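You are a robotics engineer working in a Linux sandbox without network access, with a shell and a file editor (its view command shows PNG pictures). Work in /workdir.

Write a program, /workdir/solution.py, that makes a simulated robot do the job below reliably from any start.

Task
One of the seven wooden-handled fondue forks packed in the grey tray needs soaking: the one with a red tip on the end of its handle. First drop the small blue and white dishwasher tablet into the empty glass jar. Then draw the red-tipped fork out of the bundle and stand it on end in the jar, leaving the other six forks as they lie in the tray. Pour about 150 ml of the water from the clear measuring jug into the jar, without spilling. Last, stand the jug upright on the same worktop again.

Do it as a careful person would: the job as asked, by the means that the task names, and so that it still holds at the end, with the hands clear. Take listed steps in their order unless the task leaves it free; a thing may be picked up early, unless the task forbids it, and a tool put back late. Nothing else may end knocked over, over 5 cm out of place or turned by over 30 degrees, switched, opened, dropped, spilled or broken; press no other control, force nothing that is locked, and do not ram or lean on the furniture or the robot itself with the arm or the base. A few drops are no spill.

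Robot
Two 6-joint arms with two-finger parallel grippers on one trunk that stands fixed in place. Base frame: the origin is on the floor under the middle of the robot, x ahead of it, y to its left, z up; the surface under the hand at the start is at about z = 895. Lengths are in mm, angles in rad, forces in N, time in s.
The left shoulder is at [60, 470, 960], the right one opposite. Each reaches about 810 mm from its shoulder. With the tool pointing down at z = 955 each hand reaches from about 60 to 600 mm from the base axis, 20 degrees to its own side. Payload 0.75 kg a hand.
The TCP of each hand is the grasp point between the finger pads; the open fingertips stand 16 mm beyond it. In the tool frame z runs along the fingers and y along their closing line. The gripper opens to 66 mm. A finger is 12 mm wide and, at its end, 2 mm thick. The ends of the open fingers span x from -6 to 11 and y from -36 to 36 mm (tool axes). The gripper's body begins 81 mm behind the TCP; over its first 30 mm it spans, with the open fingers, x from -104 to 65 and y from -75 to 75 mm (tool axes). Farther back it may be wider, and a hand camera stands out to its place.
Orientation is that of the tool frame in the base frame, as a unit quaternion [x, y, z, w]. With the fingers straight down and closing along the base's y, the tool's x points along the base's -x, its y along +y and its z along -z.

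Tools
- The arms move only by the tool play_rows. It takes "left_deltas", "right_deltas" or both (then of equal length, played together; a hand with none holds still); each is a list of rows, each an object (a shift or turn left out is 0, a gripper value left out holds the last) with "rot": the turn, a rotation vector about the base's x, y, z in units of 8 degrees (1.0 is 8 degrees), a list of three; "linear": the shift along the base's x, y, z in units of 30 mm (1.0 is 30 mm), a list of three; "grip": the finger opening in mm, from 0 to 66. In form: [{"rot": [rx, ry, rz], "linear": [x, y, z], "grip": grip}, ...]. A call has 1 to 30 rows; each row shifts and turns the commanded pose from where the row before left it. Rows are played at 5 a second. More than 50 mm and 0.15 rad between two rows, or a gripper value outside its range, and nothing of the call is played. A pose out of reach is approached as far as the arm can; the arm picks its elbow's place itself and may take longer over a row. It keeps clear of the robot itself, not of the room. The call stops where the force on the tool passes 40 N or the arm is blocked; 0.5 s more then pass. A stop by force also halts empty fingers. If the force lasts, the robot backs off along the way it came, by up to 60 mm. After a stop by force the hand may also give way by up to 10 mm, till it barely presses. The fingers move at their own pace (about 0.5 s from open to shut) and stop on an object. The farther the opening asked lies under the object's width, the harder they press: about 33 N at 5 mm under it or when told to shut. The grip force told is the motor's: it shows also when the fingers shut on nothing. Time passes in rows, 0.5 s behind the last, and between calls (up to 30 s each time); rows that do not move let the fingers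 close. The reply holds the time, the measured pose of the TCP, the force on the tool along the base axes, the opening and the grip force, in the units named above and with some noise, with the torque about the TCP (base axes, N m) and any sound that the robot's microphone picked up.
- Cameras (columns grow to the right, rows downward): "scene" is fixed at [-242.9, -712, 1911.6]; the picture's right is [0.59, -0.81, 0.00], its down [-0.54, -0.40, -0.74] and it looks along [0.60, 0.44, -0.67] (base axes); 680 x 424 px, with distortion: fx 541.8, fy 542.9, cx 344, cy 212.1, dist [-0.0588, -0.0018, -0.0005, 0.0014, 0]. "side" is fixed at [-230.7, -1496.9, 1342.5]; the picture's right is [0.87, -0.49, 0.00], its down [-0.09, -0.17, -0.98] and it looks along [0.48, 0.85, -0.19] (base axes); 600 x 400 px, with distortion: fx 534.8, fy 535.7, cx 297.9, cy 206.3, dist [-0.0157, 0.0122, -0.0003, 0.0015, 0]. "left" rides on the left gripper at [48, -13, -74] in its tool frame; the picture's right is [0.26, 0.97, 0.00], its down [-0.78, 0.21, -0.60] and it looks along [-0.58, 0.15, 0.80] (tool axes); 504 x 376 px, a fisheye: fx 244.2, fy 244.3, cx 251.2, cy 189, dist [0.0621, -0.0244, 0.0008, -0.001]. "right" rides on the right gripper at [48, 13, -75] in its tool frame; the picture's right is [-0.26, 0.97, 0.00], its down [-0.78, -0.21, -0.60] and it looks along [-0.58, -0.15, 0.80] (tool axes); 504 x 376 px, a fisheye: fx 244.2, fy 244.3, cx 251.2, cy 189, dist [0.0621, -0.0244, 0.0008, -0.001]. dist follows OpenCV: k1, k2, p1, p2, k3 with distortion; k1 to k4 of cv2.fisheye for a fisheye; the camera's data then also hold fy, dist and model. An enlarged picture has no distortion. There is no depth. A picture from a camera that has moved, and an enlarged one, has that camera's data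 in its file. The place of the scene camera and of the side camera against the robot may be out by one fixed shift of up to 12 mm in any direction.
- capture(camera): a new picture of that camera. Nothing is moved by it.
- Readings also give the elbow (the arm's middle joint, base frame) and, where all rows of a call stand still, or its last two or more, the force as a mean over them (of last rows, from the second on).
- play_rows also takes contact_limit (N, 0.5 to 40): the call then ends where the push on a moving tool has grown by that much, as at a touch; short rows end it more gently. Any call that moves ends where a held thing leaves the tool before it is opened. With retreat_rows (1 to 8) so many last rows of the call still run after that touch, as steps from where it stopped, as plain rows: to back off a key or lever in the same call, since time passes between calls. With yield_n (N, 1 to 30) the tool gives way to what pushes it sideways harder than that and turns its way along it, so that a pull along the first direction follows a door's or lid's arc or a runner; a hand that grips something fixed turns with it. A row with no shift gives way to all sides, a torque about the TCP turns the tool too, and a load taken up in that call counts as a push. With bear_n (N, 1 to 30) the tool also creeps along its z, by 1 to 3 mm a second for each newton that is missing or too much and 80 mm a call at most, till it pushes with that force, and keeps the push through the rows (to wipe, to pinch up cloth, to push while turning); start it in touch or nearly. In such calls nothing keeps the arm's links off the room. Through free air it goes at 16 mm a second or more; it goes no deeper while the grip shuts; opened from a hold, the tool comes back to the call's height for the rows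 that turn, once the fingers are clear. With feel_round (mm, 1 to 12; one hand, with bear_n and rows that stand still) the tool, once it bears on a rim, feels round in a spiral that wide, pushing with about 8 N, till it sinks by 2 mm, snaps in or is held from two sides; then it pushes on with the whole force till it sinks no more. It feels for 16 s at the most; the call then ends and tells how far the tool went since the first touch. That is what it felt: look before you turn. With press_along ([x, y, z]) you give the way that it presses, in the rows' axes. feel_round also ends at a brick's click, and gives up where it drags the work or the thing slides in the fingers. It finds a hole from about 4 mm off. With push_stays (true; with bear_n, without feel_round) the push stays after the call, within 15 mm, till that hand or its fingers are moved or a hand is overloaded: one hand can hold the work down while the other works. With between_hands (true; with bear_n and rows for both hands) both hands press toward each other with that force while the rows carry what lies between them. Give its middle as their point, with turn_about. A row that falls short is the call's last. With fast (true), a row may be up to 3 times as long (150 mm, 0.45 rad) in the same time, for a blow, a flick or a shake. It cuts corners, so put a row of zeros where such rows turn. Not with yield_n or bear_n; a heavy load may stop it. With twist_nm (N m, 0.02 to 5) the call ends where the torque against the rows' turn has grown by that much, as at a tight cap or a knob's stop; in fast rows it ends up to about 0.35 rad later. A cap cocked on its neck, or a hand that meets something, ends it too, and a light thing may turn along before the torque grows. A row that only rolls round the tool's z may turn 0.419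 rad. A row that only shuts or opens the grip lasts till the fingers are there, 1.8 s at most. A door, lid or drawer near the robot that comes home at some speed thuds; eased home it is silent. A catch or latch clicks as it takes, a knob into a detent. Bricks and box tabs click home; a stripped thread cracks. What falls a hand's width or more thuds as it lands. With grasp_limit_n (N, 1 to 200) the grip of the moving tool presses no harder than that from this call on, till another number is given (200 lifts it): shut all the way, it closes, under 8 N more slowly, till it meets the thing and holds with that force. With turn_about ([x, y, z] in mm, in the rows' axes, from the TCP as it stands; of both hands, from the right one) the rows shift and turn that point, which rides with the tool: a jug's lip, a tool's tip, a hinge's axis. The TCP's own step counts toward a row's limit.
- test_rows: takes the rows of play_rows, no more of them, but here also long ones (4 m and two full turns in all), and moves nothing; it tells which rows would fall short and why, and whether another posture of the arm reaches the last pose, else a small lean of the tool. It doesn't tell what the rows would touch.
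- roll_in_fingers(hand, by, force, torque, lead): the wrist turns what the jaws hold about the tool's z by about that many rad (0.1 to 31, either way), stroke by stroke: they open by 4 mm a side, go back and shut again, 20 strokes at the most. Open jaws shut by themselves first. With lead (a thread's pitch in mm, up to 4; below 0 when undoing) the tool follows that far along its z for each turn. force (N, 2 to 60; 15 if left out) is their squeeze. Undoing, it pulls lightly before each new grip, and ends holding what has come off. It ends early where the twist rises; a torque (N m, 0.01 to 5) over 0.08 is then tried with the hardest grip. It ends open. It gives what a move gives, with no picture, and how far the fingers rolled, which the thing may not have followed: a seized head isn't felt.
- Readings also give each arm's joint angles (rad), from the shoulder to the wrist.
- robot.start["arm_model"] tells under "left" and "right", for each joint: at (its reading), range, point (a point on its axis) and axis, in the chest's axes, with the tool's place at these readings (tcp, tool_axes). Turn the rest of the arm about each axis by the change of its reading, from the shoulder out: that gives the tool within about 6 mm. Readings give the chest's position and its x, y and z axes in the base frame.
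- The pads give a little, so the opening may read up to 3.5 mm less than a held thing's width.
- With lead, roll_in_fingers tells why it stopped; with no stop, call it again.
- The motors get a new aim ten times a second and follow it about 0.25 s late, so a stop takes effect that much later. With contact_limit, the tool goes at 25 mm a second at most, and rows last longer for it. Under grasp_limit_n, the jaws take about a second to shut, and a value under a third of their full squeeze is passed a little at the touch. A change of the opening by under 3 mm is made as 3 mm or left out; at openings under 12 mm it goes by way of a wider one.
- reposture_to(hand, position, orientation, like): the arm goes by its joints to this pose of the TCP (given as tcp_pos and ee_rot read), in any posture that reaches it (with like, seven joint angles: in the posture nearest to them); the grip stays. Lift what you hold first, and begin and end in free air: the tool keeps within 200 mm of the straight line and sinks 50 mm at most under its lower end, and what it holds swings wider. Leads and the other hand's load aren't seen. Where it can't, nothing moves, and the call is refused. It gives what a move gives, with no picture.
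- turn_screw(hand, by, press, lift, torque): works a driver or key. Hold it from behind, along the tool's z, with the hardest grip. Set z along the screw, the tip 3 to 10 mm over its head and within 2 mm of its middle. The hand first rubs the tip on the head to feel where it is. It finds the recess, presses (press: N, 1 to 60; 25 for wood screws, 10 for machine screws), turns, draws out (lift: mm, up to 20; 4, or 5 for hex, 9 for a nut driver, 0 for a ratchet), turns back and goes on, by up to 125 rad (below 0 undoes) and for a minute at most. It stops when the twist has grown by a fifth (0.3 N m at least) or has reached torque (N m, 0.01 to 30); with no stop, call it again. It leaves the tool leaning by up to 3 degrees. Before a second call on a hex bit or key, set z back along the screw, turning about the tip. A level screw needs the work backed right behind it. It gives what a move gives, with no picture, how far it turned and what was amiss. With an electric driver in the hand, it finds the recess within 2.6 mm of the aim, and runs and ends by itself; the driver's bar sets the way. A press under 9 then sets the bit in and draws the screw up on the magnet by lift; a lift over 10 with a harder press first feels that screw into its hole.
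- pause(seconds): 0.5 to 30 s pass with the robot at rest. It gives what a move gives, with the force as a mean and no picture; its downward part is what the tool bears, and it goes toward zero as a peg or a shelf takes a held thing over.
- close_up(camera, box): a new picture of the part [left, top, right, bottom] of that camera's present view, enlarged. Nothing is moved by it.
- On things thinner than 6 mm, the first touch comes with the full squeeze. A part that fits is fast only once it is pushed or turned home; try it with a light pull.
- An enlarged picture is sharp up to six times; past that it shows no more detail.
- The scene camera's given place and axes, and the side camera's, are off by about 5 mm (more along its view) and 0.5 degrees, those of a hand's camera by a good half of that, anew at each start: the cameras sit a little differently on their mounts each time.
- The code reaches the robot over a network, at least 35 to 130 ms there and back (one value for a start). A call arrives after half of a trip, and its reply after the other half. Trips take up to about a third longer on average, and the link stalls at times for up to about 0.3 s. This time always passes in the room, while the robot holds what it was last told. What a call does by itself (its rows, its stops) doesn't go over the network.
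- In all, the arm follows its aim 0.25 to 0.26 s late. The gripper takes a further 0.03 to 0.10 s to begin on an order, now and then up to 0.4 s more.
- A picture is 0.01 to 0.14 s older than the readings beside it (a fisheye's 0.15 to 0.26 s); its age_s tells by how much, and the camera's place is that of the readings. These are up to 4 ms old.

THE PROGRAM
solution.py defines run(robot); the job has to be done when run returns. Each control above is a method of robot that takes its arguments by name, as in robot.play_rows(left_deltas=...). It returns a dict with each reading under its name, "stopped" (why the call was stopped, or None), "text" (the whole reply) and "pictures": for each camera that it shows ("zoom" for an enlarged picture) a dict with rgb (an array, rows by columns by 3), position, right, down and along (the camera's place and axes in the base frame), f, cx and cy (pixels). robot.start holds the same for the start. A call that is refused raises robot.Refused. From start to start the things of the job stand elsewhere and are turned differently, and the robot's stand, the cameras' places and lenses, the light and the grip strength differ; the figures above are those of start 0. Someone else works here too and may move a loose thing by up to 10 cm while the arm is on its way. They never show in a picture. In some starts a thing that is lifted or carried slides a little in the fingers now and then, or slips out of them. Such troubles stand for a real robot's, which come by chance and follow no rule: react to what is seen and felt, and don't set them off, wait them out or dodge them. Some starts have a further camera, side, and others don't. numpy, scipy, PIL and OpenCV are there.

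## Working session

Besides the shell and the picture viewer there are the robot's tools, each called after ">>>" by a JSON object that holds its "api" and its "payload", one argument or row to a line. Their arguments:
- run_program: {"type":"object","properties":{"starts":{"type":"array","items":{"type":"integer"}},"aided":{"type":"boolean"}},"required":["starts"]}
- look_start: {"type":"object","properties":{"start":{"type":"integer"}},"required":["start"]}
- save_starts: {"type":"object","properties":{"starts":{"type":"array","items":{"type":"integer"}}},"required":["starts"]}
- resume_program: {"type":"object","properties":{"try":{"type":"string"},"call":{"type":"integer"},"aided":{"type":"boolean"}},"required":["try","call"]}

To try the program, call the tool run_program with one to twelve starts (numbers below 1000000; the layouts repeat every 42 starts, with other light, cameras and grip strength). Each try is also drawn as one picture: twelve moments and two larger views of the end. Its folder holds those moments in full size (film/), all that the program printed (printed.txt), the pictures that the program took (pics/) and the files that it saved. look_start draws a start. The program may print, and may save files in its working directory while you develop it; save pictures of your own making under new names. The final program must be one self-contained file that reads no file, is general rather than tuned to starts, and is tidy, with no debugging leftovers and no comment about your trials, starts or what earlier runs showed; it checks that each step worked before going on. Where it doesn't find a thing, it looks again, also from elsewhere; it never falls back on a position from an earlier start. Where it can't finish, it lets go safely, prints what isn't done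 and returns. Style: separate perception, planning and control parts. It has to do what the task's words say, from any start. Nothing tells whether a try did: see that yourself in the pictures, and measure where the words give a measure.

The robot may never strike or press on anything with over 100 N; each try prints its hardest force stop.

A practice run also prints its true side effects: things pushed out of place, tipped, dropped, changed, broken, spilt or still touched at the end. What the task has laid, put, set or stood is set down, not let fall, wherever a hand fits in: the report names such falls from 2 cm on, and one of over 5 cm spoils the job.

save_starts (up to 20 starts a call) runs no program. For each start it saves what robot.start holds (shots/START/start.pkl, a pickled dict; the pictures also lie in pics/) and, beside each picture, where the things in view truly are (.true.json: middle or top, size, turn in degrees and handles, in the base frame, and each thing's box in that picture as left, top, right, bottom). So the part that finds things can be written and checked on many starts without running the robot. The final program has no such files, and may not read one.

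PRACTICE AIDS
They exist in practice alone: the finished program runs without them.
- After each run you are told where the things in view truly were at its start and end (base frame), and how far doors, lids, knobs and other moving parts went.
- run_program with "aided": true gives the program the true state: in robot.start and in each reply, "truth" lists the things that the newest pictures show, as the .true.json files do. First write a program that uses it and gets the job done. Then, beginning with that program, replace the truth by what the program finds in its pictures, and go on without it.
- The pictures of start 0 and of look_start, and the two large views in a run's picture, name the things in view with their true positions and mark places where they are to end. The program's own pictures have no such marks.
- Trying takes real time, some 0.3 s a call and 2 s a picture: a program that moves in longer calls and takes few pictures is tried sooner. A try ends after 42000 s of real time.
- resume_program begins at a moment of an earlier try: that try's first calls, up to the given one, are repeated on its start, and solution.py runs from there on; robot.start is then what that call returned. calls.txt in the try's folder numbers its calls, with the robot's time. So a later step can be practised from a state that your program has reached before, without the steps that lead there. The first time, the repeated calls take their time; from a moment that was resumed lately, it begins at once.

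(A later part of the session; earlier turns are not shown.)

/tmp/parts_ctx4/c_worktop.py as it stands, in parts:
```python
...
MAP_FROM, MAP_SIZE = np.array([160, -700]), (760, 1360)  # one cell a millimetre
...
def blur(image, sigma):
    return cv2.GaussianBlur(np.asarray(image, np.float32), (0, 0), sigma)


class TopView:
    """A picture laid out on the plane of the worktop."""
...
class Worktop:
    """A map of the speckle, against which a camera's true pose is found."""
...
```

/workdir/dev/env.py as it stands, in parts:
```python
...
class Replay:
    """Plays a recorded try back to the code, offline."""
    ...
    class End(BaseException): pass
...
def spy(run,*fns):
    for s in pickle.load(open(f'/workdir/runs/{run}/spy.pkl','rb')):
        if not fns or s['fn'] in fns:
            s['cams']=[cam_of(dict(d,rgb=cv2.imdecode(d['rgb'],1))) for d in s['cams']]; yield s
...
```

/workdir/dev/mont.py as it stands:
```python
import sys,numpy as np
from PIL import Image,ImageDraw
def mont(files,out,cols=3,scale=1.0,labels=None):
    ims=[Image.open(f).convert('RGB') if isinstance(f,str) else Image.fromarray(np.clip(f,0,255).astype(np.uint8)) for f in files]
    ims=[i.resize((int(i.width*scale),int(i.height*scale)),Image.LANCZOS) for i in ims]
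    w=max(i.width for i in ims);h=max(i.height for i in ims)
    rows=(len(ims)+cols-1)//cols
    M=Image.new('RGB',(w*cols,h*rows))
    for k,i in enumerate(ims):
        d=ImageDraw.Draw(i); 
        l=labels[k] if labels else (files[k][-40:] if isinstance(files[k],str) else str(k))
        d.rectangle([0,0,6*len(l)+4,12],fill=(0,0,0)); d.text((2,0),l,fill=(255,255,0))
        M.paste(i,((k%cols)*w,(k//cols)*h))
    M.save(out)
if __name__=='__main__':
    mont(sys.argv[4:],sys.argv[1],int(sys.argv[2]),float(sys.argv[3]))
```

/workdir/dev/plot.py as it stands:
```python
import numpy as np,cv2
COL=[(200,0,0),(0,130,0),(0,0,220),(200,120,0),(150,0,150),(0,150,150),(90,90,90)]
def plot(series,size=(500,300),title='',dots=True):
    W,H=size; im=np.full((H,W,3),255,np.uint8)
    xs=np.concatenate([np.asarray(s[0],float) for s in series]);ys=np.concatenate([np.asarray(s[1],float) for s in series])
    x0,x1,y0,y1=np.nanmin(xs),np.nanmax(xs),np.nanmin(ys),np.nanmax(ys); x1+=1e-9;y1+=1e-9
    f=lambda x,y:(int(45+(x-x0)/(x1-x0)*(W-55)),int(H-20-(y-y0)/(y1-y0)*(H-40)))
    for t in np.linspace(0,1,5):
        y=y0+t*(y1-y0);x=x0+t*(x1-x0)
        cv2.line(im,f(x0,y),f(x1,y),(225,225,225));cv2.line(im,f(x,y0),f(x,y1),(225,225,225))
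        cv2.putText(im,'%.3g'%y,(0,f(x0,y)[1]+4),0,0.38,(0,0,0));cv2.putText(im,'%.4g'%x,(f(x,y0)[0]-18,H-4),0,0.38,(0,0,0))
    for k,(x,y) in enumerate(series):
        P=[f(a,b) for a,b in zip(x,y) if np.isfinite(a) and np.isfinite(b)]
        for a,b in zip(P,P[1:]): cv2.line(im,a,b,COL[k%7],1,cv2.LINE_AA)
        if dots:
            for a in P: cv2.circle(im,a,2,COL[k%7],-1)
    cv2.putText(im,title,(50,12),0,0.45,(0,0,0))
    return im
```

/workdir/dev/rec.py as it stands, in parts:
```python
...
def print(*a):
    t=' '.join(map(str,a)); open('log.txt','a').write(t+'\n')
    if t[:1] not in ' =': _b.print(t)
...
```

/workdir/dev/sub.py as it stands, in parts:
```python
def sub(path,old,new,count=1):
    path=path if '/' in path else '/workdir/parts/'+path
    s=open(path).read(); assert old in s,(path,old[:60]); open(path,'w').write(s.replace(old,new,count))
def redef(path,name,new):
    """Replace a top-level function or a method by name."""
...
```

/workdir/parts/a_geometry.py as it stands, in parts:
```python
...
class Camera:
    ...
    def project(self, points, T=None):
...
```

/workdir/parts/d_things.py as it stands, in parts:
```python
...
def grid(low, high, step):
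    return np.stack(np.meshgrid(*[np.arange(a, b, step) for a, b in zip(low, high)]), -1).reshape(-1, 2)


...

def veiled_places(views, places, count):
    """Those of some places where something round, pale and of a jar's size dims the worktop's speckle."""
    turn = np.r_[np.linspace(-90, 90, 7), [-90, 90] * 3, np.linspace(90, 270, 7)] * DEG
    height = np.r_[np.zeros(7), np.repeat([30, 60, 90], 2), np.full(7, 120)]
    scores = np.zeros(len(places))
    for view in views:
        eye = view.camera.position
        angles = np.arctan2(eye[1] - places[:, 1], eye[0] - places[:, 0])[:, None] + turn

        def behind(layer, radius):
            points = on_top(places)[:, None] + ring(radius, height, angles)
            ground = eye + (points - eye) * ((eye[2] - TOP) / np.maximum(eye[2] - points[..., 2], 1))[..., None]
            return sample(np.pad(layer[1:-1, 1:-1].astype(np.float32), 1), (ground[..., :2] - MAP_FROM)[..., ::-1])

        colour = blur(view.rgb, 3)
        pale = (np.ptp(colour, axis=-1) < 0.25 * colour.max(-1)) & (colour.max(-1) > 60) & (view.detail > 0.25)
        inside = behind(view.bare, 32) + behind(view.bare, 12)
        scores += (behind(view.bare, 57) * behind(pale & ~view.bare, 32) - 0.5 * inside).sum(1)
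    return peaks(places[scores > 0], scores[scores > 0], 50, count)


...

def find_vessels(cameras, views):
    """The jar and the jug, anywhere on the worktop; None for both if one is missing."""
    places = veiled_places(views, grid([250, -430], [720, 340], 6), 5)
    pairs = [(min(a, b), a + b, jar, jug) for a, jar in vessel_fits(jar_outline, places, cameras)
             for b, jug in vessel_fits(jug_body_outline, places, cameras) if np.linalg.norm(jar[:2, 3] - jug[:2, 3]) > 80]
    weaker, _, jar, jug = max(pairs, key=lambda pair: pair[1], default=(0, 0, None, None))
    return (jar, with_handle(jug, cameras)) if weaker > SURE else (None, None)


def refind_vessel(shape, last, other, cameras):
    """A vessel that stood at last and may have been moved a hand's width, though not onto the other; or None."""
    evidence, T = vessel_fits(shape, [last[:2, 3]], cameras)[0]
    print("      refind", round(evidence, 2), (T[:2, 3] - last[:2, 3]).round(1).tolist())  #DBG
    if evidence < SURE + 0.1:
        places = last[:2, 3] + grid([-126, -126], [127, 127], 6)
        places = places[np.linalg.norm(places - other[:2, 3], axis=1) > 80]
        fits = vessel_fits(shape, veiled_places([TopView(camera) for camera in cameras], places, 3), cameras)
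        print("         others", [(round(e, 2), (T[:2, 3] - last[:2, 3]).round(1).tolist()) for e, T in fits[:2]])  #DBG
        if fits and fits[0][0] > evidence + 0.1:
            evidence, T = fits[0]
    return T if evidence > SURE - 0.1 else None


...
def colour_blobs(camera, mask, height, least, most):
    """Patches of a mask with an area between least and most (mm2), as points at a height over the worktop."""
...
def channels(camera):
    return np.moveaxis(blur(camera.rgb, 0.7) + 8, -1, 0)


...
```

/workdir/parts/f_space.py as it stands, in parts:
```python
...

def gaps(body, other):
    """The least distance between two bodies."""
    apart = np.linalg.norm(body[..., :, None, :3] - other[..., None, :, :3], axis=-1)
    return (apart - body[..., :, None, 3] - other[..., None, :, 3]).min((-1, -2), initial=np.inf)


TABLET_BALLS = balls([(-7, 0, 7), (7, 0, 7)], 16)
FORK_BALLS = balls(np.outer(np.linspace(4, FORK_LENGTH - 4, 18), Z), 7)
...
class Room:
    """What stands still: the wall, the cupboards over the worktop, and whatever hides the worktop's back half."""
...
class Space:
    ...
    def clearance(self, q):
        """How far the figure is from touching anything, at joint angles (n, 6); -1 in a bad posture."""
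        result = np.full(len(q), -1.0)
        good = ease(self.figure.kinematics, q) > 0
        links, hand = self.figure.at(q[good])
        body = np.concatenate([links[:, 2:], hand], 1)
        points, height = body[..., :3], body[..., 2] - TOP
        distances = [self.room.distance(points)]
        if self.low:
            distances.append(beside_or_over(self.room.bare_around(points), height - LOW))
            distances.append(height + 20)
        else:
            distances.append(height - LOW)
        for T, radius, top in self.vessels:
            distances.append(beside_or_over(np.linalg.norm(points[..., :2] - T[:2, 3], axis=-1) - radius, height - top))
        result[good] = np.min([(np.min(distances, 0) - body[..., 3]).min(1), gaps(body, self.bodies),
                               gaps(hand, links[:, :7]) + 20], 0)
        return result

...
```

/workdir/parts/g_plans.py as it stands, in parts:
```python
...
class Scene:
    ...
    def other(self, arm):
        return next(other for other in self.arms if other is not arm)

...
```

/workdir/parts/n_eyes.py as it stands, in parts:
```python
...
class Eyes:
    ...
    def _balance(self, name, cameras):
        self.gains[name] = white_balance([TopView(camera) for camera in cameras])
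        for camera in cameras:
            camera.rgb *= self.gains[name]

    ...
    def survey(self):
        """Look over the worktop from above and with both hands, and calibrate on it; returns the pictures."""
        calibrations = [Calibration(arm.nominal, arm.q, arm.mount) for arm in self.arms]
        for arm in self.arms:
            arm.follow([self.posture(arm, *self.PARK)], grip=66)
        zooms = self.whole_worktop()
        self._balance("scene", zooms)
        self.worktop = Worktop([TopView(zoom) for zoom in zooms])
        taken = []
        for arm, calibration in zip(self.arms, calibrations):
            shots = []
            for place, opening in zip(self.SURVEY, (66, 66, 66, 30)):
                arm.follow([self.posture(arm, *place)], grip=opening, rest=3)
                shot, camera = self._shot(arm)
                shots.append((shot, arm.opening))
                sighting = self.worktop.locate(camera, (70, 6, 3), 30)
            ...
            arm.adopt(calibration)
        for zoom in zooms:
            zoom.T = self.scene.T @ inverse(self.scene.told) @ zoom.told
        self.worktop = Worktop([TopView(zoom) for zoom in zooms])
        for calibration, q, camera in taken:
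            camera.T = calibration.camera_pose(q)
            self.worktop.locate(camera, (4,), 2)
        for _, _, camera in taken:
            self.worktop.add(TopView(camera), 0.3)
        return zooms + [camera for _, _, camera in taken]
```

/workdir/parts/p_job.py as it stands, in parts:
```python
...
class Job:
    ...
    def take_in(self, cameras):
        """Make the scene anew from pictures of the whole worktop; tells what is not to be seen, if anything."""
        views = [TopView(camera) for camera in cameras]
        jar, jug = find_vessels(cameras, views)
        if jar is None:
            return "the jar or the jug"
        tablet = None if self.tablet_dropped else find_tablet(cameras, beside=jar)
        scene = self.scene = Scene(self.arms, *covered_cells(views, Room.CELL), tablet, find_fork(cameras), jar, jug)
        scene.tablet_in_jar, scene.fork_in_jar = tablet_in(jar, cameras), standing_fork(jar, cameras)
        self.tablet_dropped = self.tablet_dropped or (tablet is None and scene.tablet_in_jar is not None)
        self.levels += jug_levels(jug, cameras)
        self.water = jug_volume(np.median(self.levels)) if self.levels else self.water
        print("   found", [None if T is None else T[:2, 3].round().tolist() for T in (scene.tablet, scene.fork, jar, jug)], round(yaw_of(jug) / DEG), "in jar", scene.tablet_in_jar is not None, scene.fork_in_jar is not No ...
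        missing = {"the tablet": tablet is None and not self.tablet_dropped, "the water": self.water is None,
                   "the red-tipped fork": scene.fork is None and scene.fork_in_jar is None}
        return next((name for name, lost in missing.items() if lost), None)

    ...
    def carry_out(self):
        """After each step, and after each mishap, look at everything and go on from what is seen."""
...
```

```bash
cd /workdir && export OMP_NUM_THREADS=1 && cat parts/c_worktop.py | sed -n 1,125p
```

```text
# ======================================================================================
# Perception: the worktop's speckle as a ruler for every camera
# ======================================================================================

TOP = 895.0  # height of the worktop
MAP_FROM, MAP_SIZE = np.array([160, -700]), (760, 1360)  # one cell a millimetre


def on_top(xy, height=0.0):
    xy = np.asarray(xy, float)[..., :2]
    return np.concatenate([xy, np.full(xy.shape[:-1] + (1,), TOP + height)], -1)


def map_cells(step):
    x, y = [MAP_FROM[k] + (np.arange(MAP_SIZE[k] // step) + 0.5) * step - 0.5 for k in (0, 1)]
    return np.stack(np.meshgrid(x, y, indexing="ij"), -1)


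def blur(image, sigma):
    return cv2.GaussianBlur(np.asarray(image, np.float32), (0, 0), sigma)


class TopView:
    """A picture laid out on the plane of the worktop."""

    def __init__(self, camera):
        cells = on_top(map_cells(4))
        pixels = camera.project(cells).astype(np.float32)
        seen = camera.sees(pixels) & ((cells - camera.position) @ camera.T[:3, 2] > 0)
        J = np.stack([np.gradient(pixels, axis=0), np.gradient(pixels, axis=1)], -1).astype(float) / 4
        total, area = (J ** 2).sum((-1, -2)), np.abs(np.linalg.det(J))
        detail = np.sqrt(np.maximum(total - np.sqrt(np.maximum(total ** 2 - 4 * area ** 2, 0)), 0) / 2) * seen
        size = MAP_SIZE[::-1]
        self.camera = camera
        self.detail = cv2.resize(detail.astype(np.float32), size, interpolation=cv2.INTER_NEAREST)  # pixels per mm
        self.rgb = cv2.remap(camera.rgb, cv2.resize(pixels, size), None, cv2.INTER_LINEAR)
        grey = np.log(self.rgb.mean(-1, dtype=np.float32) + 12)
        self.speckle = np.clip(blur(grey, 1.0) - blur(grey, 5.0), -0.6, 0.6)
        slope = np.array(np.gradient(self.speckle))
        gx, gy = slope / np.maximum(np.hypot(*slope) / 0.12, 1)
        xx, xy, yy = blur(gx * gx, 4), blur(gx * gy, 4), blur(gy * gy, 4)
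        self.grain = np.sqrt(np.maximum((xx + yy) / 2 - np.hypot((xx - yy) / 2, xy), 0))  # blind to straight edges
        self.grainy = (self.grain > 0.02) & (self.detail > 0.25)
        self.bare = (self.grain > 0.03) & (self.detail > 0.25)  # no glass in between


def white_balance(views):
    """The gains that make the worktop a middle grey in these views."""
    colours = np.concatenate([blur(view.rgb, 4)[view.bare][::20] for view in views] + [np.full((1, 3), 100)])
    return (100 / np.median(colours, 0)).astype(np.float32)


def covered_cells(views, step):
    """The worktop's front edge, and the cells of the map in which no view shows the bare worktop."""
    bare = np.zeros(MAP_SIZE, bool)
    for view in views:
        colour = blur(view.rgb, 4)
        grey = (np.ptp(colour, axis=-1) < 0.2 * colour.max(-1)) & (colour.max(-1) < 160)
        bare |= cv2.morphologyEx((view.bare & grey).astype(np.uint8), cv2.MORPH_OPEN, np.ones((11, 11))) > 0
    share = bare.mean(1)
    front = MAP_FROM[0] + 3 + np.argmax(share > 0.4 * share.max())
    covered = cv2.resize(bare.astype(np.float32), None, fx=1 / step, fy=1 / step, interpolation=cv2.INTER_AREA) < 0.5
    return front, ndimage.binary_opening(covered, np.ones((2, 2)))


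class Worktop:
    """A map of the speckle, against which a camera's true pose is found."""

    PATCH = 15

    def __init__(self, views):
        self.sum, self.weight = np.zeros(MAP_SIZE, np.float32), np.zeros(MAP_SIZE, np.float32)
        for view in views:
            self.add(view)

    def add(self, view, weight=1.0):
        inner = cv2.distanceTransform(view.grainy.astype(np.uint8), cv2.DIST_L2, 3)
        weight = weight * np.clip(inner / 6 - 0.5, 0, 1) * np.minimum(view.detail, 1) ** 2
        self.sum += weight * view.speckle
        self.weight += weight
        self.speckle = self.sum / (self.weight + 1e-3)

    def _matches(self, view, reach, most):
        """Pairs of places, in the view and on the map, with the same speckle."""
        h = self.PATCH
        usable = cv2.blur(view.grainy.astype(np.float32), (2 * h, 2 * h)) > 0.93
        stride = int(np.clip(np.sqrt(usable.sum() / most), 8, 40))
        padded = np.pad(self.speckle, reach + h)
        pairs = []
        for i, j in np.argwhere(usable[h:-h:stride, h:-h:stride]) * stride + h:
            patch = view.speckle[i - h:i + h + 1, j - h:j + h + 1]
            around = padded[i:i + 2 * (reach + h) + 1, j:j + 2 * (reach + h) + 1]
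            if around.std() < 0.02:
                continue
            r = cv2.matchTemplate(around + self._dither(around.shape), patch, cv2.TM_CCOEFF_NORMED)
            _, best, _, (b, a) = cv2.minMaxLoc(r)
            if best > 0.5 and 0 < a < 2 * reach and 0 < b < 2 * reach:
                da = (r[a - 1, b] - r[a + 1, b]) / (2 * (r[a - 1, b] + r[a + 1, b]) - 4 * best - 1e-9)
                db = (r[a, b - 1] - r[a, b + 1]) / (2 * (r[a, b - 1] + r[a, b + 1]) - 4 * best - 1e-9)
                pairs.append((i, j, i + a + da - reach, j + b + db - reach))
        pairs = np.array(pairs).reshape(-1, 2, 2) + MAP_FROM
        return pairs[:, 0], pairs[:, 1]

    @staticmethod
    def _dither(shape):
        """Keeps the correlation defined where the map is blank."""
        return (np.indices(shape).sum(0) % 2).astype(np.float32) * 0.02

    def locate(self, camera, reaches, doubt):
        """Correct the camera's pose, thought to be off by doubt (mm); returns the matched pixels and places."""
        first = camera.T.copy()
        spread = doubt * np.array([1, 1, 1, 0.005, 0.005, 0.005])
        numbers = np.zeros(6)
        for reach in reaches:
            seen, places = self._matches(TopView(camera), reach, 150)
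            agree = cv2.findHomography(seen, places, cv2.RANSAC, 4.0 if reach > 15 else 1.5)[1] if len(seen) >= 12 else None
            if agree is None or agree.sum() < 12:
                camera.T = first
                return None
            agree = agree.ravel() > 0
            pixels, places = camera.project(on_top(seen[agree])), on_top(places[agree])
            numbers = optimize.least_squares(
                lambda n: np.r_[2 * (camera.project(places, nudged(first, n * spread)) - pixels).ravel(), n],
```

```bash
cd /workdir && export OMP_NUM_THREADS=1 && cat > dev/t_mem.py <<'E'
exec(open('/workdir/dev/env.py').read())
import tracemalloc,time,resource,collections
class R(Replay):
    def __init__(s,run): s.log=pickle.load(open(f'/workdir/runs/{run}/rec.pkl','rb')); s.i=0; s.start=s.full(s.log[0][2])
    def full(s,r): return dict(r,pictures={k:dict(p,rgb=cv2.imdecode(p['rgb'],1)) for k,p in r.get('pictures',{}).items()})
    def __getattr__(s,n):
        def f(**k):
            s.i+=1
            if s.i>=len(s.log) or s.log[s.i][0]!=n: raise Replay.End()
            return s.full(s.log[s.i][2])
        return f
r=R(sys.argv[1]); _p=print; print=lambda *a:None
tracemalloc.start(); P=collections.defaultdict(lambda:[0,0,0,0])
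def wrapm(o,n):
    f=getattr(o,n) if o else globals()[n]
    def g(*a,**k):
        tracemalloc.reset_peak(); b=tracemalloc.get_traced_memory()[0]; t=time.process_time(); x=f(*a,**k); p=P[n]; p[0]=max(p[0],tracemalloc.get_traced_memory()[1]>>20); p[1]=max(p[1],b>>20); p[2]+=time.process_time()-t; p[3]+=1; return x
    setattr(o,n,g) if o else globals().__setitem__(n,g)
for n in 'plan_tablet plan_drop plan_fork foreseen_direction plan_post plan_setting_down refind_vessel held_jug'.split(): wrapm(None,n)
wrapm(Job,'take_in'); wrapm(Eyes,'survey'); wrapm(Eyes,'from_hand'); wrapm(Space,'route')
try: Job(r).carry_out()
except Replay.End: pass
_p(r.i,'maxrss',resource.getrusage(0).ru_maxrss>>10,'cpu',time.process_time())
for n,p in P.items(): _p(n,'peak',p[0],'base',p[1],'cpu %.0f'%p[2],'n',p[3])
E
timeout 570 python3 dev/t_mem.py 032_start1051
```

```text
482 maxrss 582 cpu 401.918211426
survey peak 186 base 3 cpu 19 n 1
take_in peak 367 base 42 cpu 122 n 7
plan_drop peak 15 base 15 cpu 0 n 3
plan_tablet peak 15 base 15 cpu 0 n 1
route peak 140 base 42 cpu 190 n 135
from_hand peak 110 base 40 cpu 32 n 79
plan_post peak 95 base 15 cpu 1 n 3
refind_vessel peak 144 base 24 cpu 3 n 13
foreseen_direction peak 91 base 15 cpu 3 n 1
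plan_fork peak 25 base 15 cpu 0 n 1
held_jug peak 26 base 22 cpu 15 n 8
plan_setting_down peak 134 base 15 cpu 165 n 4
```

```bash
cd /workdir && export OMP_NUM_THREADS=1 && python3 - <<'E'
import sys; sys.path.insert(0,'dev')
from sub import *
sub('c_worktop.py','''        self.grain = np.sqrt(np.maximum((xx + yy) / 2 - np.hypot((xx - yy) / 2, xy), 0))  # blind to straight edges
        self.grainy = (self.grain > 0.02) & (self.detail > 0.25)
        self.bare = (self.grain > 0.03) & (self.detail > 0.25)  # no glass in between
''','''        grain = np.sqrt(np.maximum((xx + yy) / 2 - np.hypot((xx - yy) / 2, xy), 0))  # blind to straight edges
        self.grainy = (grain > 0.02) & (self.detail > 0.25)
        self.bare = (grain > 0.03) & (self.detail > 0.25)  # no glass in between


class Cover:
    """Where a picture shows the worktop's speckle, where that is surely the open worktop, and where something pale dims it."""

    def __init__(self, camera):
        view = TopView(camera)
        colour = blur(view.rgb, 3.5)
        tint, light = np.ptp(colour, axis=-1) / (colour.max(-1) + 1e-3), colour.max(-1)
        self.eye, self.bare = camera.position, view.bare
        self.open = cv2.morphologyEx((view.bare & (tint < 0.2) & (light < 160)).astype(np.uint8), cv2.MORPH_OPEN, np.ones((11, 11))) > 0
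        self.veiled = (tint < 0.25) & (light > 60) & (view.detail > 0.25) & ~view.bare
''')
sub('c_worktop.py','''        self.camera = camera
        self.detail''','''        self.detail''')
redef('c_worktop.py','covered_cells','''
def covered_cells(covers, step):
    """The worktop's front edge, and the cells of the map in which no picture shows the open worktop."""
    bare = np.any([cover.open for cover in covers], 0)
    share = bare.mean(1)
    front = MAP_FROM[0] + 3 + np.argmax(share > 0.4 * share.max())
    covered = cv2.resize(bare.astype(np.float32), None, fx=1 / step, fy=1 / step, interpolation=cv2.INTER_AREA) < 0.5
    return front, ndimage.binary_opening(covered, np.ones((2, 2)))
''')
redef('c_worktop.py','white_balance','''
def white_balance(cameras):
    """The gains that make the worktop a middle grey in these pictures."""
    colours = [blur(view.rgb, 4)[view.bare][::20].copy() for view in map(TopView, cameras)]
    return (100 / np.median(np.concatenate(colours + [np.full((1, 3), 100)]), 0)).astype(np.float32)
''')
sub('c_worktop.py','''    def __init__(self, views):
        self.sum, self.weight = np.zeros(MAP_SIZE, np.float32), np.zeros(MAP_SIZE, np.float32)
        for view in views:
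            self.add(view)

    def add(self, view, weight=1.0):
''','''    def __init__(self, cameras):
        self.sum, self.weight = np.zeros(MAP_SIZE, np.float32), np.zeros(MAP_SIZE, np.float32)
        for camera in cameras:
            self.add(camera)

    def add(self, camera, weight=1.0):
        view = TopView(camera)
''')
sub('n_eyes.py','white_balance([TopView(camera) for camera in cameras])','white_balance(cameras)')
sub('n_eyes.py','Worktop([TopView(zoom) for zoom in zooms])','Worktop(zooms)',2)
sub('n_eyes.py','self.worktop.add(TopView(camera), 0.3)','self.worktop.add(camera, 0.3)')
sub('d_things.py','def veiled_places(views, places, count):','def veiled_places(covers, places, count):')
sub('d_things.py','''    for view in views:
        eye = view.camera.position
''','''    for cover in covers:
        eye = cover.eye
''')
sub('d_things.py','''        colour = blur(view.rgb, 3)
        pale = (np.ptp(colour, axis=-1) < 0.25 * colour.max(-1)) & (colour.max(-1) > 60) & (view.detail > 0.25)
        inside = behind(view.bare, 32) + behind(view.bare, 12)
        scores += (behind(view.bare, 57) * behind(pale & ~view.bare, 32) - 0.5 * inside).sum(1)''','''        inside = behind(cover.bare, 32) + behind(cover.bare, 12)
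        scores += (behind(cover.bare, 57) * behind(cover.veiled, 32) - 0.5 * inside).sum(1)''')
sub('d_things.py','def find_vessels(cameras, views):','def find_vessels(cameras, covers):')
sub('d_things.py','veiled_places(views, grid([250','veiled_places(covers, grid([250')
sub('d_things.py','veiled_places([TopView(camera) for camera in cameras], places, 3)','veiled_places(map(Cover, cameras), places, 3)')
sub('p_job.py','''        views = [TopView(camera) for camera in cameras]
        jar, jug = find_vessels(cameras, views)''','''        covers = [Cover(camera) for camera in cameras]
        jar, jug = find_vessels(cameras, covers)''')
sub('p_job.py','covered_cells(views, Room.CELL)','covered_cells(covers, Room.CELL)')
sub('f_space.py','''        result = np.full(len(q), -1.0)
''','''        if len(q) > 200:
            return np.concatenate([self.clearance(part) for part in np.array_split(q, len(q) // 100)])
        result = np.full(len(q), -1.0)
''')
redef('f_space.py','gaps','''
def gaps(body, other):
    """The least distance between two bodies."""
    a, b = body[..., :3], other[..., :3]
    squares = (a * a).sum(-1)[..., :, None] + (b * b).sum(-1)[..., None, :] - 2 * a @ np.swapaxes(b, -1, -2)
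    return (np.sqrt(np.maximum(squares, 0)) - body[..., :, None, 3] - other[..., None, :, 3]).min((-1, -2), initial=np.inf)
''')
E
for s in 1051 1053 1055 1060 1062 1068; do echo "== $s"; grep -vE "tablet shares|standing votes|levels" runs/032_start$s/log.txt | sed 's/  */ /g' | tr '\n' ';' | cut -c1-2300; echo; done
```

```text
== 1051
 found [[393.0, 9.0], [369.0, -114.0], [500.0, 21.0], [625.0, -238.0]] -118 in jar False False water 208;== drop_tablet [23]; tablet right 26.0 [1.8 1.7]; tablet right 26.0 [ 0.1 -0.2]; opening [25.2, 25.2, 25.2]; refind 1.08 [-0.4, -0.8]; refind 1.1 [-0.1, -0.8]; found [None, [369.0, -114.0], [501.0, 20.0], [625.0, -239.0]] -118 in jar True False water 208;== stand_fork [95]; fork shut right 85 [ 0. -0.2 0.1] 1.0; opening [8.9, 8.9, 8.9]; held [[-0.4, 1.7, -3.0], [-2.6, -2.0, -3.0]]; refind 1.08 [0.0, -0.2]; down [ 0. -0.2 4.3] prongs [ 7.9 -26.7 12.2]; found [None, [505.0, 277.0], [501.0, 19.0], [625.0, -239.0]] -118 in jar True True water 208;== fill_jar [183]; restage right [-25. -39. 128.] [ 475. -419.] 160; refind 1.23 [0.1, -0.0]; refind 1.22 [-0.1, -0.2]; opening [7.9, 4.3, 4.3]; held 0.85 51 [-26 28 0 12 10 3] tilt 15.4; put down [ 475. -419.] 1.9; found [None, [503.0, 277.0], [501.0, 19.0], [498.0, -431.0]] -170 in jar True True water 208;== fill_jar [255]; restage right [ 32. 33. 126.] [ 468. -431.] 160; refind 1.29 [1.8, -0.0]; refind 1.22 [1.6, -0.0]; missed 2.6;While pouring the water: the fingers missed their hold.; at [276]; found [None, [504.0, 277.0], [501.0, 19.0], [498.0, -434.0]] -173 in jar True True water 208;== fill_jar [308]; restage right [ 15. 44. 126.] [ 468. -434.] 160; refind 1.37 [1.2, 0.2]; refind 1.27 [0.8, 0.1]; opening [3.4, 3.4, 3.4]; held 0.85 51 [-12 -8 2 -5 4 2] tilt 3.0; put down [ 468. -434.] -1.1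; found [None, [504.0, 277.0], [501.0, 19.0], [465.0, -432.0]] 151 in jar True True water 208;== fill_jar [371]; pour right [-87. -8. 79.] 105; refind 1.12 [0.5, 1.0]; refind 1.03 [0.4, 0.7]; others [(0.99, [3.7, 4.3]), (0.68, [-122.1, 107.5])]; opening [7.7, 7.2, 7.2]; held 1.09 1 [-1 2 1 0 0 1] tilt 5.8; refind 1.38 [0.4, 0.2]; held 1.36 1 [ 1 -3 -4 0 1 -1] tilt 0.6; held 1.18 1 [0 2 1 1 0 0] tilt 29.9; held 1.2 1 [ 1 0 1 0 -1 -1] tilt 50.1; refind 1.41 [-0.6, -0.0]; held 1.2 1 [ 0 -1 1 0 0 0] tilt 59.0; water 208 ready 59.5 end 81.9 [428]; read tilt 81.8 lip [ 1.7 -9.6 19.5]; held 1.34 1 [ 1 3 -2 1 -1 -1] tilt 0.9; put down [ 625. -239.] 0.4; found [None, [504.0, 276.0], [501.0, 20.0], [625.0, -239.0]] 39 in jar True True water 59;Done: the tablet and the fork are in the jar, with about 149 ml of water.;

== 1053
 found [[296.0, 118.0], [320.0, 30.0], [478.0, 43.0], [486.0, -141.0]] -81 in jar False False water 213;== drop_tablet [27];While dropping the tablet into the jar: the tablet has been moved.; at [32]; found [[389.0, 121.0], [320.0, 30.0], [478.0, 43.0], [486.0, -141.0]] -81 in jar False False water 210;== drop_tablet [69]; tablet left 26.0 [ 0.1 -1.1]; tablet left 26.0 [-0.3 -0.7]; opening [25.1, 25.1, 25.1]; refind 1.07 [-0.9, 0.6]; refind 1.08 [4.4, 4.0]; found [None, [320.0, 30.0], [478.0, 43.0], [486.0, -141.0]] -81 in jar True False water 210;== stand_fork [144]; fork shut right 95 [0.4 1.1 0.5] 1.4; opening [8.8, 8.8, 8.8]; held [[-0.3, -0.7, -0.9], [0.9, -8.0, -1.0]]; refind 1.35 [0.8, -0.9]; down [-0.4 -1.1 3.5] prongs [-8.7 6.7 26.3]; found [None, [663.0, -87.0], [478.0, 43.0], [486.0, -141.0]] -81 in jar True True water 210;== fill_jar [238]; pour right [-87. 8. 78.] 330; refind 1.32 [0.4, -0.6]; refind 1.14 [0.3, -0.6]; opening [8.2, 8.0, 7.0]; held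 1.06 1 [ 1 -2 3 1 -2 1] tilt 3.2; refind 1.15 [-0.5, -0.5]; held 1.01 1 [ 9 2 6 -5 -4 5] tilt 6.7; held 1.1 1 [-12 -8 -7 -5 6 3] tilt 36.2; held 1.17 1 [-4 1 -5 0 3 1] tilt 53.1; refind 1.12 [-0.1, -0.1]; held 1.18 1 [-2 0 3 0 -1 -1] tilt 58.4; water 210 ready 59.3 end 81.7 [307]; read tilt 81.5 lip [-6.8 3.3 21.7]; held 1.45 1 [ 3 -1 -3 0 0 1] tilt 0.8; put down [ 486. -171.] 1.0; found [None, [667.0, -87.0], [478.0, 43.0], [491.0, -174.0]] 22 in jar True True water 57;Done: the tablet and the fork are in the jar, with about 153 ml of water.;

== 1055
 found [[302.0, 12.0], [371.0, -139.0], [442.0, -12.0], [619.0, -188.0]] -9 in jar False False water 221;== drop_tablet [25]; tablet left 26.0 [ 1.1 -3.4]; tablet left 26.0 [-0.1 -0. ]; opening [25.1, 25.1, 25.1]; refind 1.07 [-0.5, 0.1]; refind 1.12 [-0.2, 0.5]; found [None, [371.0, -139.0], [441.0, -12.0], [619.0, -188.0]] -9 in jar True False water 219;== stand_fork [100]; fork shut right 75 [0.4 3.3 0.6] 1.2; opening [8.8, 8.8, 8.8]; held [[0.5, -2.6, 0.0], [2.2, 0.0, -0.0]]; refind 1.01 [0.7, -0.5]; others [(1.01, [0.7, -0.5]), (0.78, [-14.6, -98.6])]; down [ 0.5 0.4 -0.2] prongs [-30.3 4. 9.3]; found [None, [602.0, -255.0], [441.0, -12.0], [618.0, -188.0]] -9 in jar True True water 223;== fill_jar [186]; pour right [-87. 8. 76.] 330; refind 1.22 [-0.6, 0.9]; refind 1.22 [-0.4, 0.8]; opening [10.8, 10.3, 10.3]; held 1.19 1 [-5 6 -4 1 4 -1] tilt 9.6; refind 1.27 [-0.7, -1.8]; held 1.44 1 [-1 0 -4 0 0 0] tilt 0.5; held 1.37 1 [ 1 6 5 -1 -1 6] tilt 28.6; held 1.36 1 [ 2 5 0 0 -1 2] tilt 49.5; refind 1.09 [-0.0, 0.2]; held 1.29 1 [-1 2 1 -1 0 2] tilt 58.5; water 223 ready 58.4 end 80.4 [251]; read tilt 80.1 lip [-7.7 5.6 21.1]; held 1.46 1 [-1 -1 -1 0 0 0] tilt 0.4; put down [ 618. -188.] 0.7; found [None, [602.0, -255.0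], [442.0, -12.0], [621.0, -187.0]] -8 in jar True True water 73;Done: the tablet and the fork are in the jar, with about 151 ml of water.;

== 1060
 found [[361.0, 58.0], [369.0, -21.0], [455.0, 58.0], [517.0, -222.0]] 175 in jar False False water 228;== drop_tablet [25]; tablet left 26.0 [ 3.2 -6. ];While dropping the tablet into the jar: the tablet has been moved.; at [39]; found [[378.0, 107.0], [369.0, -21.0], [455.0, 58.0], [517.0, -222.0]] 175 in jar False False water 228;== drop_tablet [75]; tablet left 26.0 [ 0.3 -2. ]; tablet left 26.0 [ 0.8 -2. ]; opening [25.1, 25.1, 25.1]; refind 1.21 [-0.5, 1.6]; refind 1.17 [0.3, 5.1]; found [None, [369.0, -21.0], [454.0, 58.0], [517.0, -222.0]] 175 in jar True False water 228;== stand_fork [149]; fork shut right 95 [ 0.6 -0.6 2. ] 2.1; opening [8.9, 8.9, 8.9]; held [[0.2, 0.2, -1.6], [-1.4, 0.6, -1.6]]; refind 1.34 [0.3, -0.7]; down [-2. -0.2 5.4] prongs [ 9.3 -29.4 15. ]; found [None, [469.0, 44.0], [456.0, 54.0], [517.0, -222.0]] 175 in jar True True water 228;== fill_jar [237]; pour right [-88. -8. 78.] 120; refind 1.16 [-0.5, 0.6]; refind 0.99 [0.3, -0.5]; others [(0.99, [0.3, -0.5]), (0.78, [-123.5, 98.4])]; opening [11.6, 11.3, 11.3]; held 1.07 1 [ -6 -15 1 0 1 -3] tilt 6.3; refind 1.31 [-0.4, 0.0]; held 1.23 1 [-1 -7 -3 -3 3 -2] tilt 4.7; held 1.42 1 [ 0 2 -5 0 -1 0] tilt 28.3; held 1.51 1 [ 2 -1 0 -1 0 0] tilt 49.4; refind 1.26 [-0.1, -0.1]; held 1.47 1 [ 0 -2 0 0 0 0] tilt 57.3; water 228 ready 58.1 end 80.0 [295]; read tilt 79.9 lip [ 7. -7.9 20.2]; held 1.39 1 [-3 -1 -2 -2 1 -1] tilt 2.7; put down [ 517. -222.] -0.7; found [None, [470.0, 45.0], [456.0, 54.0], [518.0, -223.0]] 175 in jar True True water 79;Done: the tablet and the fork are in the jar, with about 149 ml of water.;

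== 1062
 found [[301.0, 21.0], [320.0, -183.0], [404.0, -24.0], [599.0, -238.0]] -29 in jar False False water 201;== drop_tablet [25]; tablet left 26.0 [ 3.5 -4. ]; tablet left 26.0 [0.1 0.1]; opening [25.1, 25.1, 25.1]; refind 1.11 [-0.4, -0.0]; refind 1.17 [-0.6, 1.3]; found [[697.0, 108.0], [320.0, -183.0], [404.0, -24.0], [599.0, -238.0]] -29 in jar True False water 200;== drop_tablet [100];While dropping the tablet into the jar: the tablet is out of reach.; at [100]; found [None, [320.0, -183.0], [404.0, -24.0], [599.0, -238.0]] -29 in jar True False water 200;== stand_fork [132]; fork shut right 75 [-0.2 3.7 -0.3] 1.5; opening [8.7, 8.7, 8.7]; held [[1.9, -2.5, 2.9], [1.9, -10.8, 2.8]]; refind 1.17 [0.5, -1.0]; down [ 0.3 0.4 -0.6] prongs [-23.8 5. 8.7]; found [None, [547.0, -247.0], [404.0, -24.0], [599.0, -238.0]] -30 in jar True True water 200;== fill_jar [218]; pour right [-87. 8. 76.] 330; refind 1.28 [-1.0, 1.6]; refind 1.2 [-0.9, 1.5]; opening [9.7, 9.0, 9.0]; held 0.99 1 [-2 6 -2 1 3 0] tilt 8.6; refind 1.17 [-0.9, -1.6]; held 1.32 51 [-2 1 -5 -9 0 9] tilt 8.7; held 1.39 1 [ 0 -4 0 -1 0 0] tilt 29.3; held 1.25 1 [ 0 1 1 0 -1 0] tilt 51.2; refind 1.13 [0.1, 0.0]; held 1.35 1 [-1 -1 1 0 0 0] tilt 60.1; water 200 ready 60.0 end 82.7 [284]; read tilt 82.5 lip [-9. 7.7 20.5]; held 1.51 1 [ 1 0 -2 0 -1 0] tilt 0.7; put down [ 599. -238.] -0.6; found [None, [547.0, -247.0], [405.0, -24.0], [600.0, -243.0]] -32 in jar True True water 43;Done: the tablet and the fork are in the jar, with about 158 ml of water.;

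== 1068
grep: runs/032_start1068/log.txt: No such file or directory
```

```bash
cd /workdir && export OMP_NUM_THREADS=1 && cat > dev/t1.py <<'E'
exec(open('/workdir/dev/env.py').read())
s=list(spy('032_start1062','find_vessels'))[1]; cams=s['cams']; ims=[];lab=[]
for k,c in enumerate(cams):
    r,g,b=channels(c); blue=(b>1.35*r)&(g>1.15*r)&(b>g)&(b>70)
    bl=[x.mean(0) for x in colour_blobs(c,blue,11,300,1700)]; print(k,np.round(bl).tolist())
    for m in bl:
        if m[0]>600: ims.append(cv2.resize(cv2.getRectSubPix(c.rgb.clip(0,255).astype(np.uint8),(120,120),tuple(map(float,c.project(m)))),(360,360))); lab.append(str(k))
mont(ims,'out/m.png',4,1,lab)
E
python3 dev/t1.py
```

```text
0 []
1 [[410.0, -37.0, 906.0]]
2 [[410.0, -37.0, 906.0]]
3 [[410.0, -37.0, 906.0]]
4 [[412.0, -25.0, 906.0]]
5 []
6 [[412.0, -30.0, 906.0]]
7 [[409.0, -27.0, 906.0]]
8 [[412.0, -38.0, 906.0]]
9 []
10 [[412.0, -33.0, 906.0]]
11 [[410.0, -36.0, 906.0]]
12 [[404.0, -25.0, 906.0]]Traceback (most recent call last):
  File "/workdir/dev/t1.py", line 8, in <module>
    mont(ims,'out/m.png',4,1,lab)
    ~~~~^^^^^^^^^^^^^^^^^^^^^^^^^
  File "/workdir/dev/mont.py", line 6, in mont
    w=max(i.width for i in ims);h=max(i.height for i in ims)
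ValueError: max() iterable argument is empty
```

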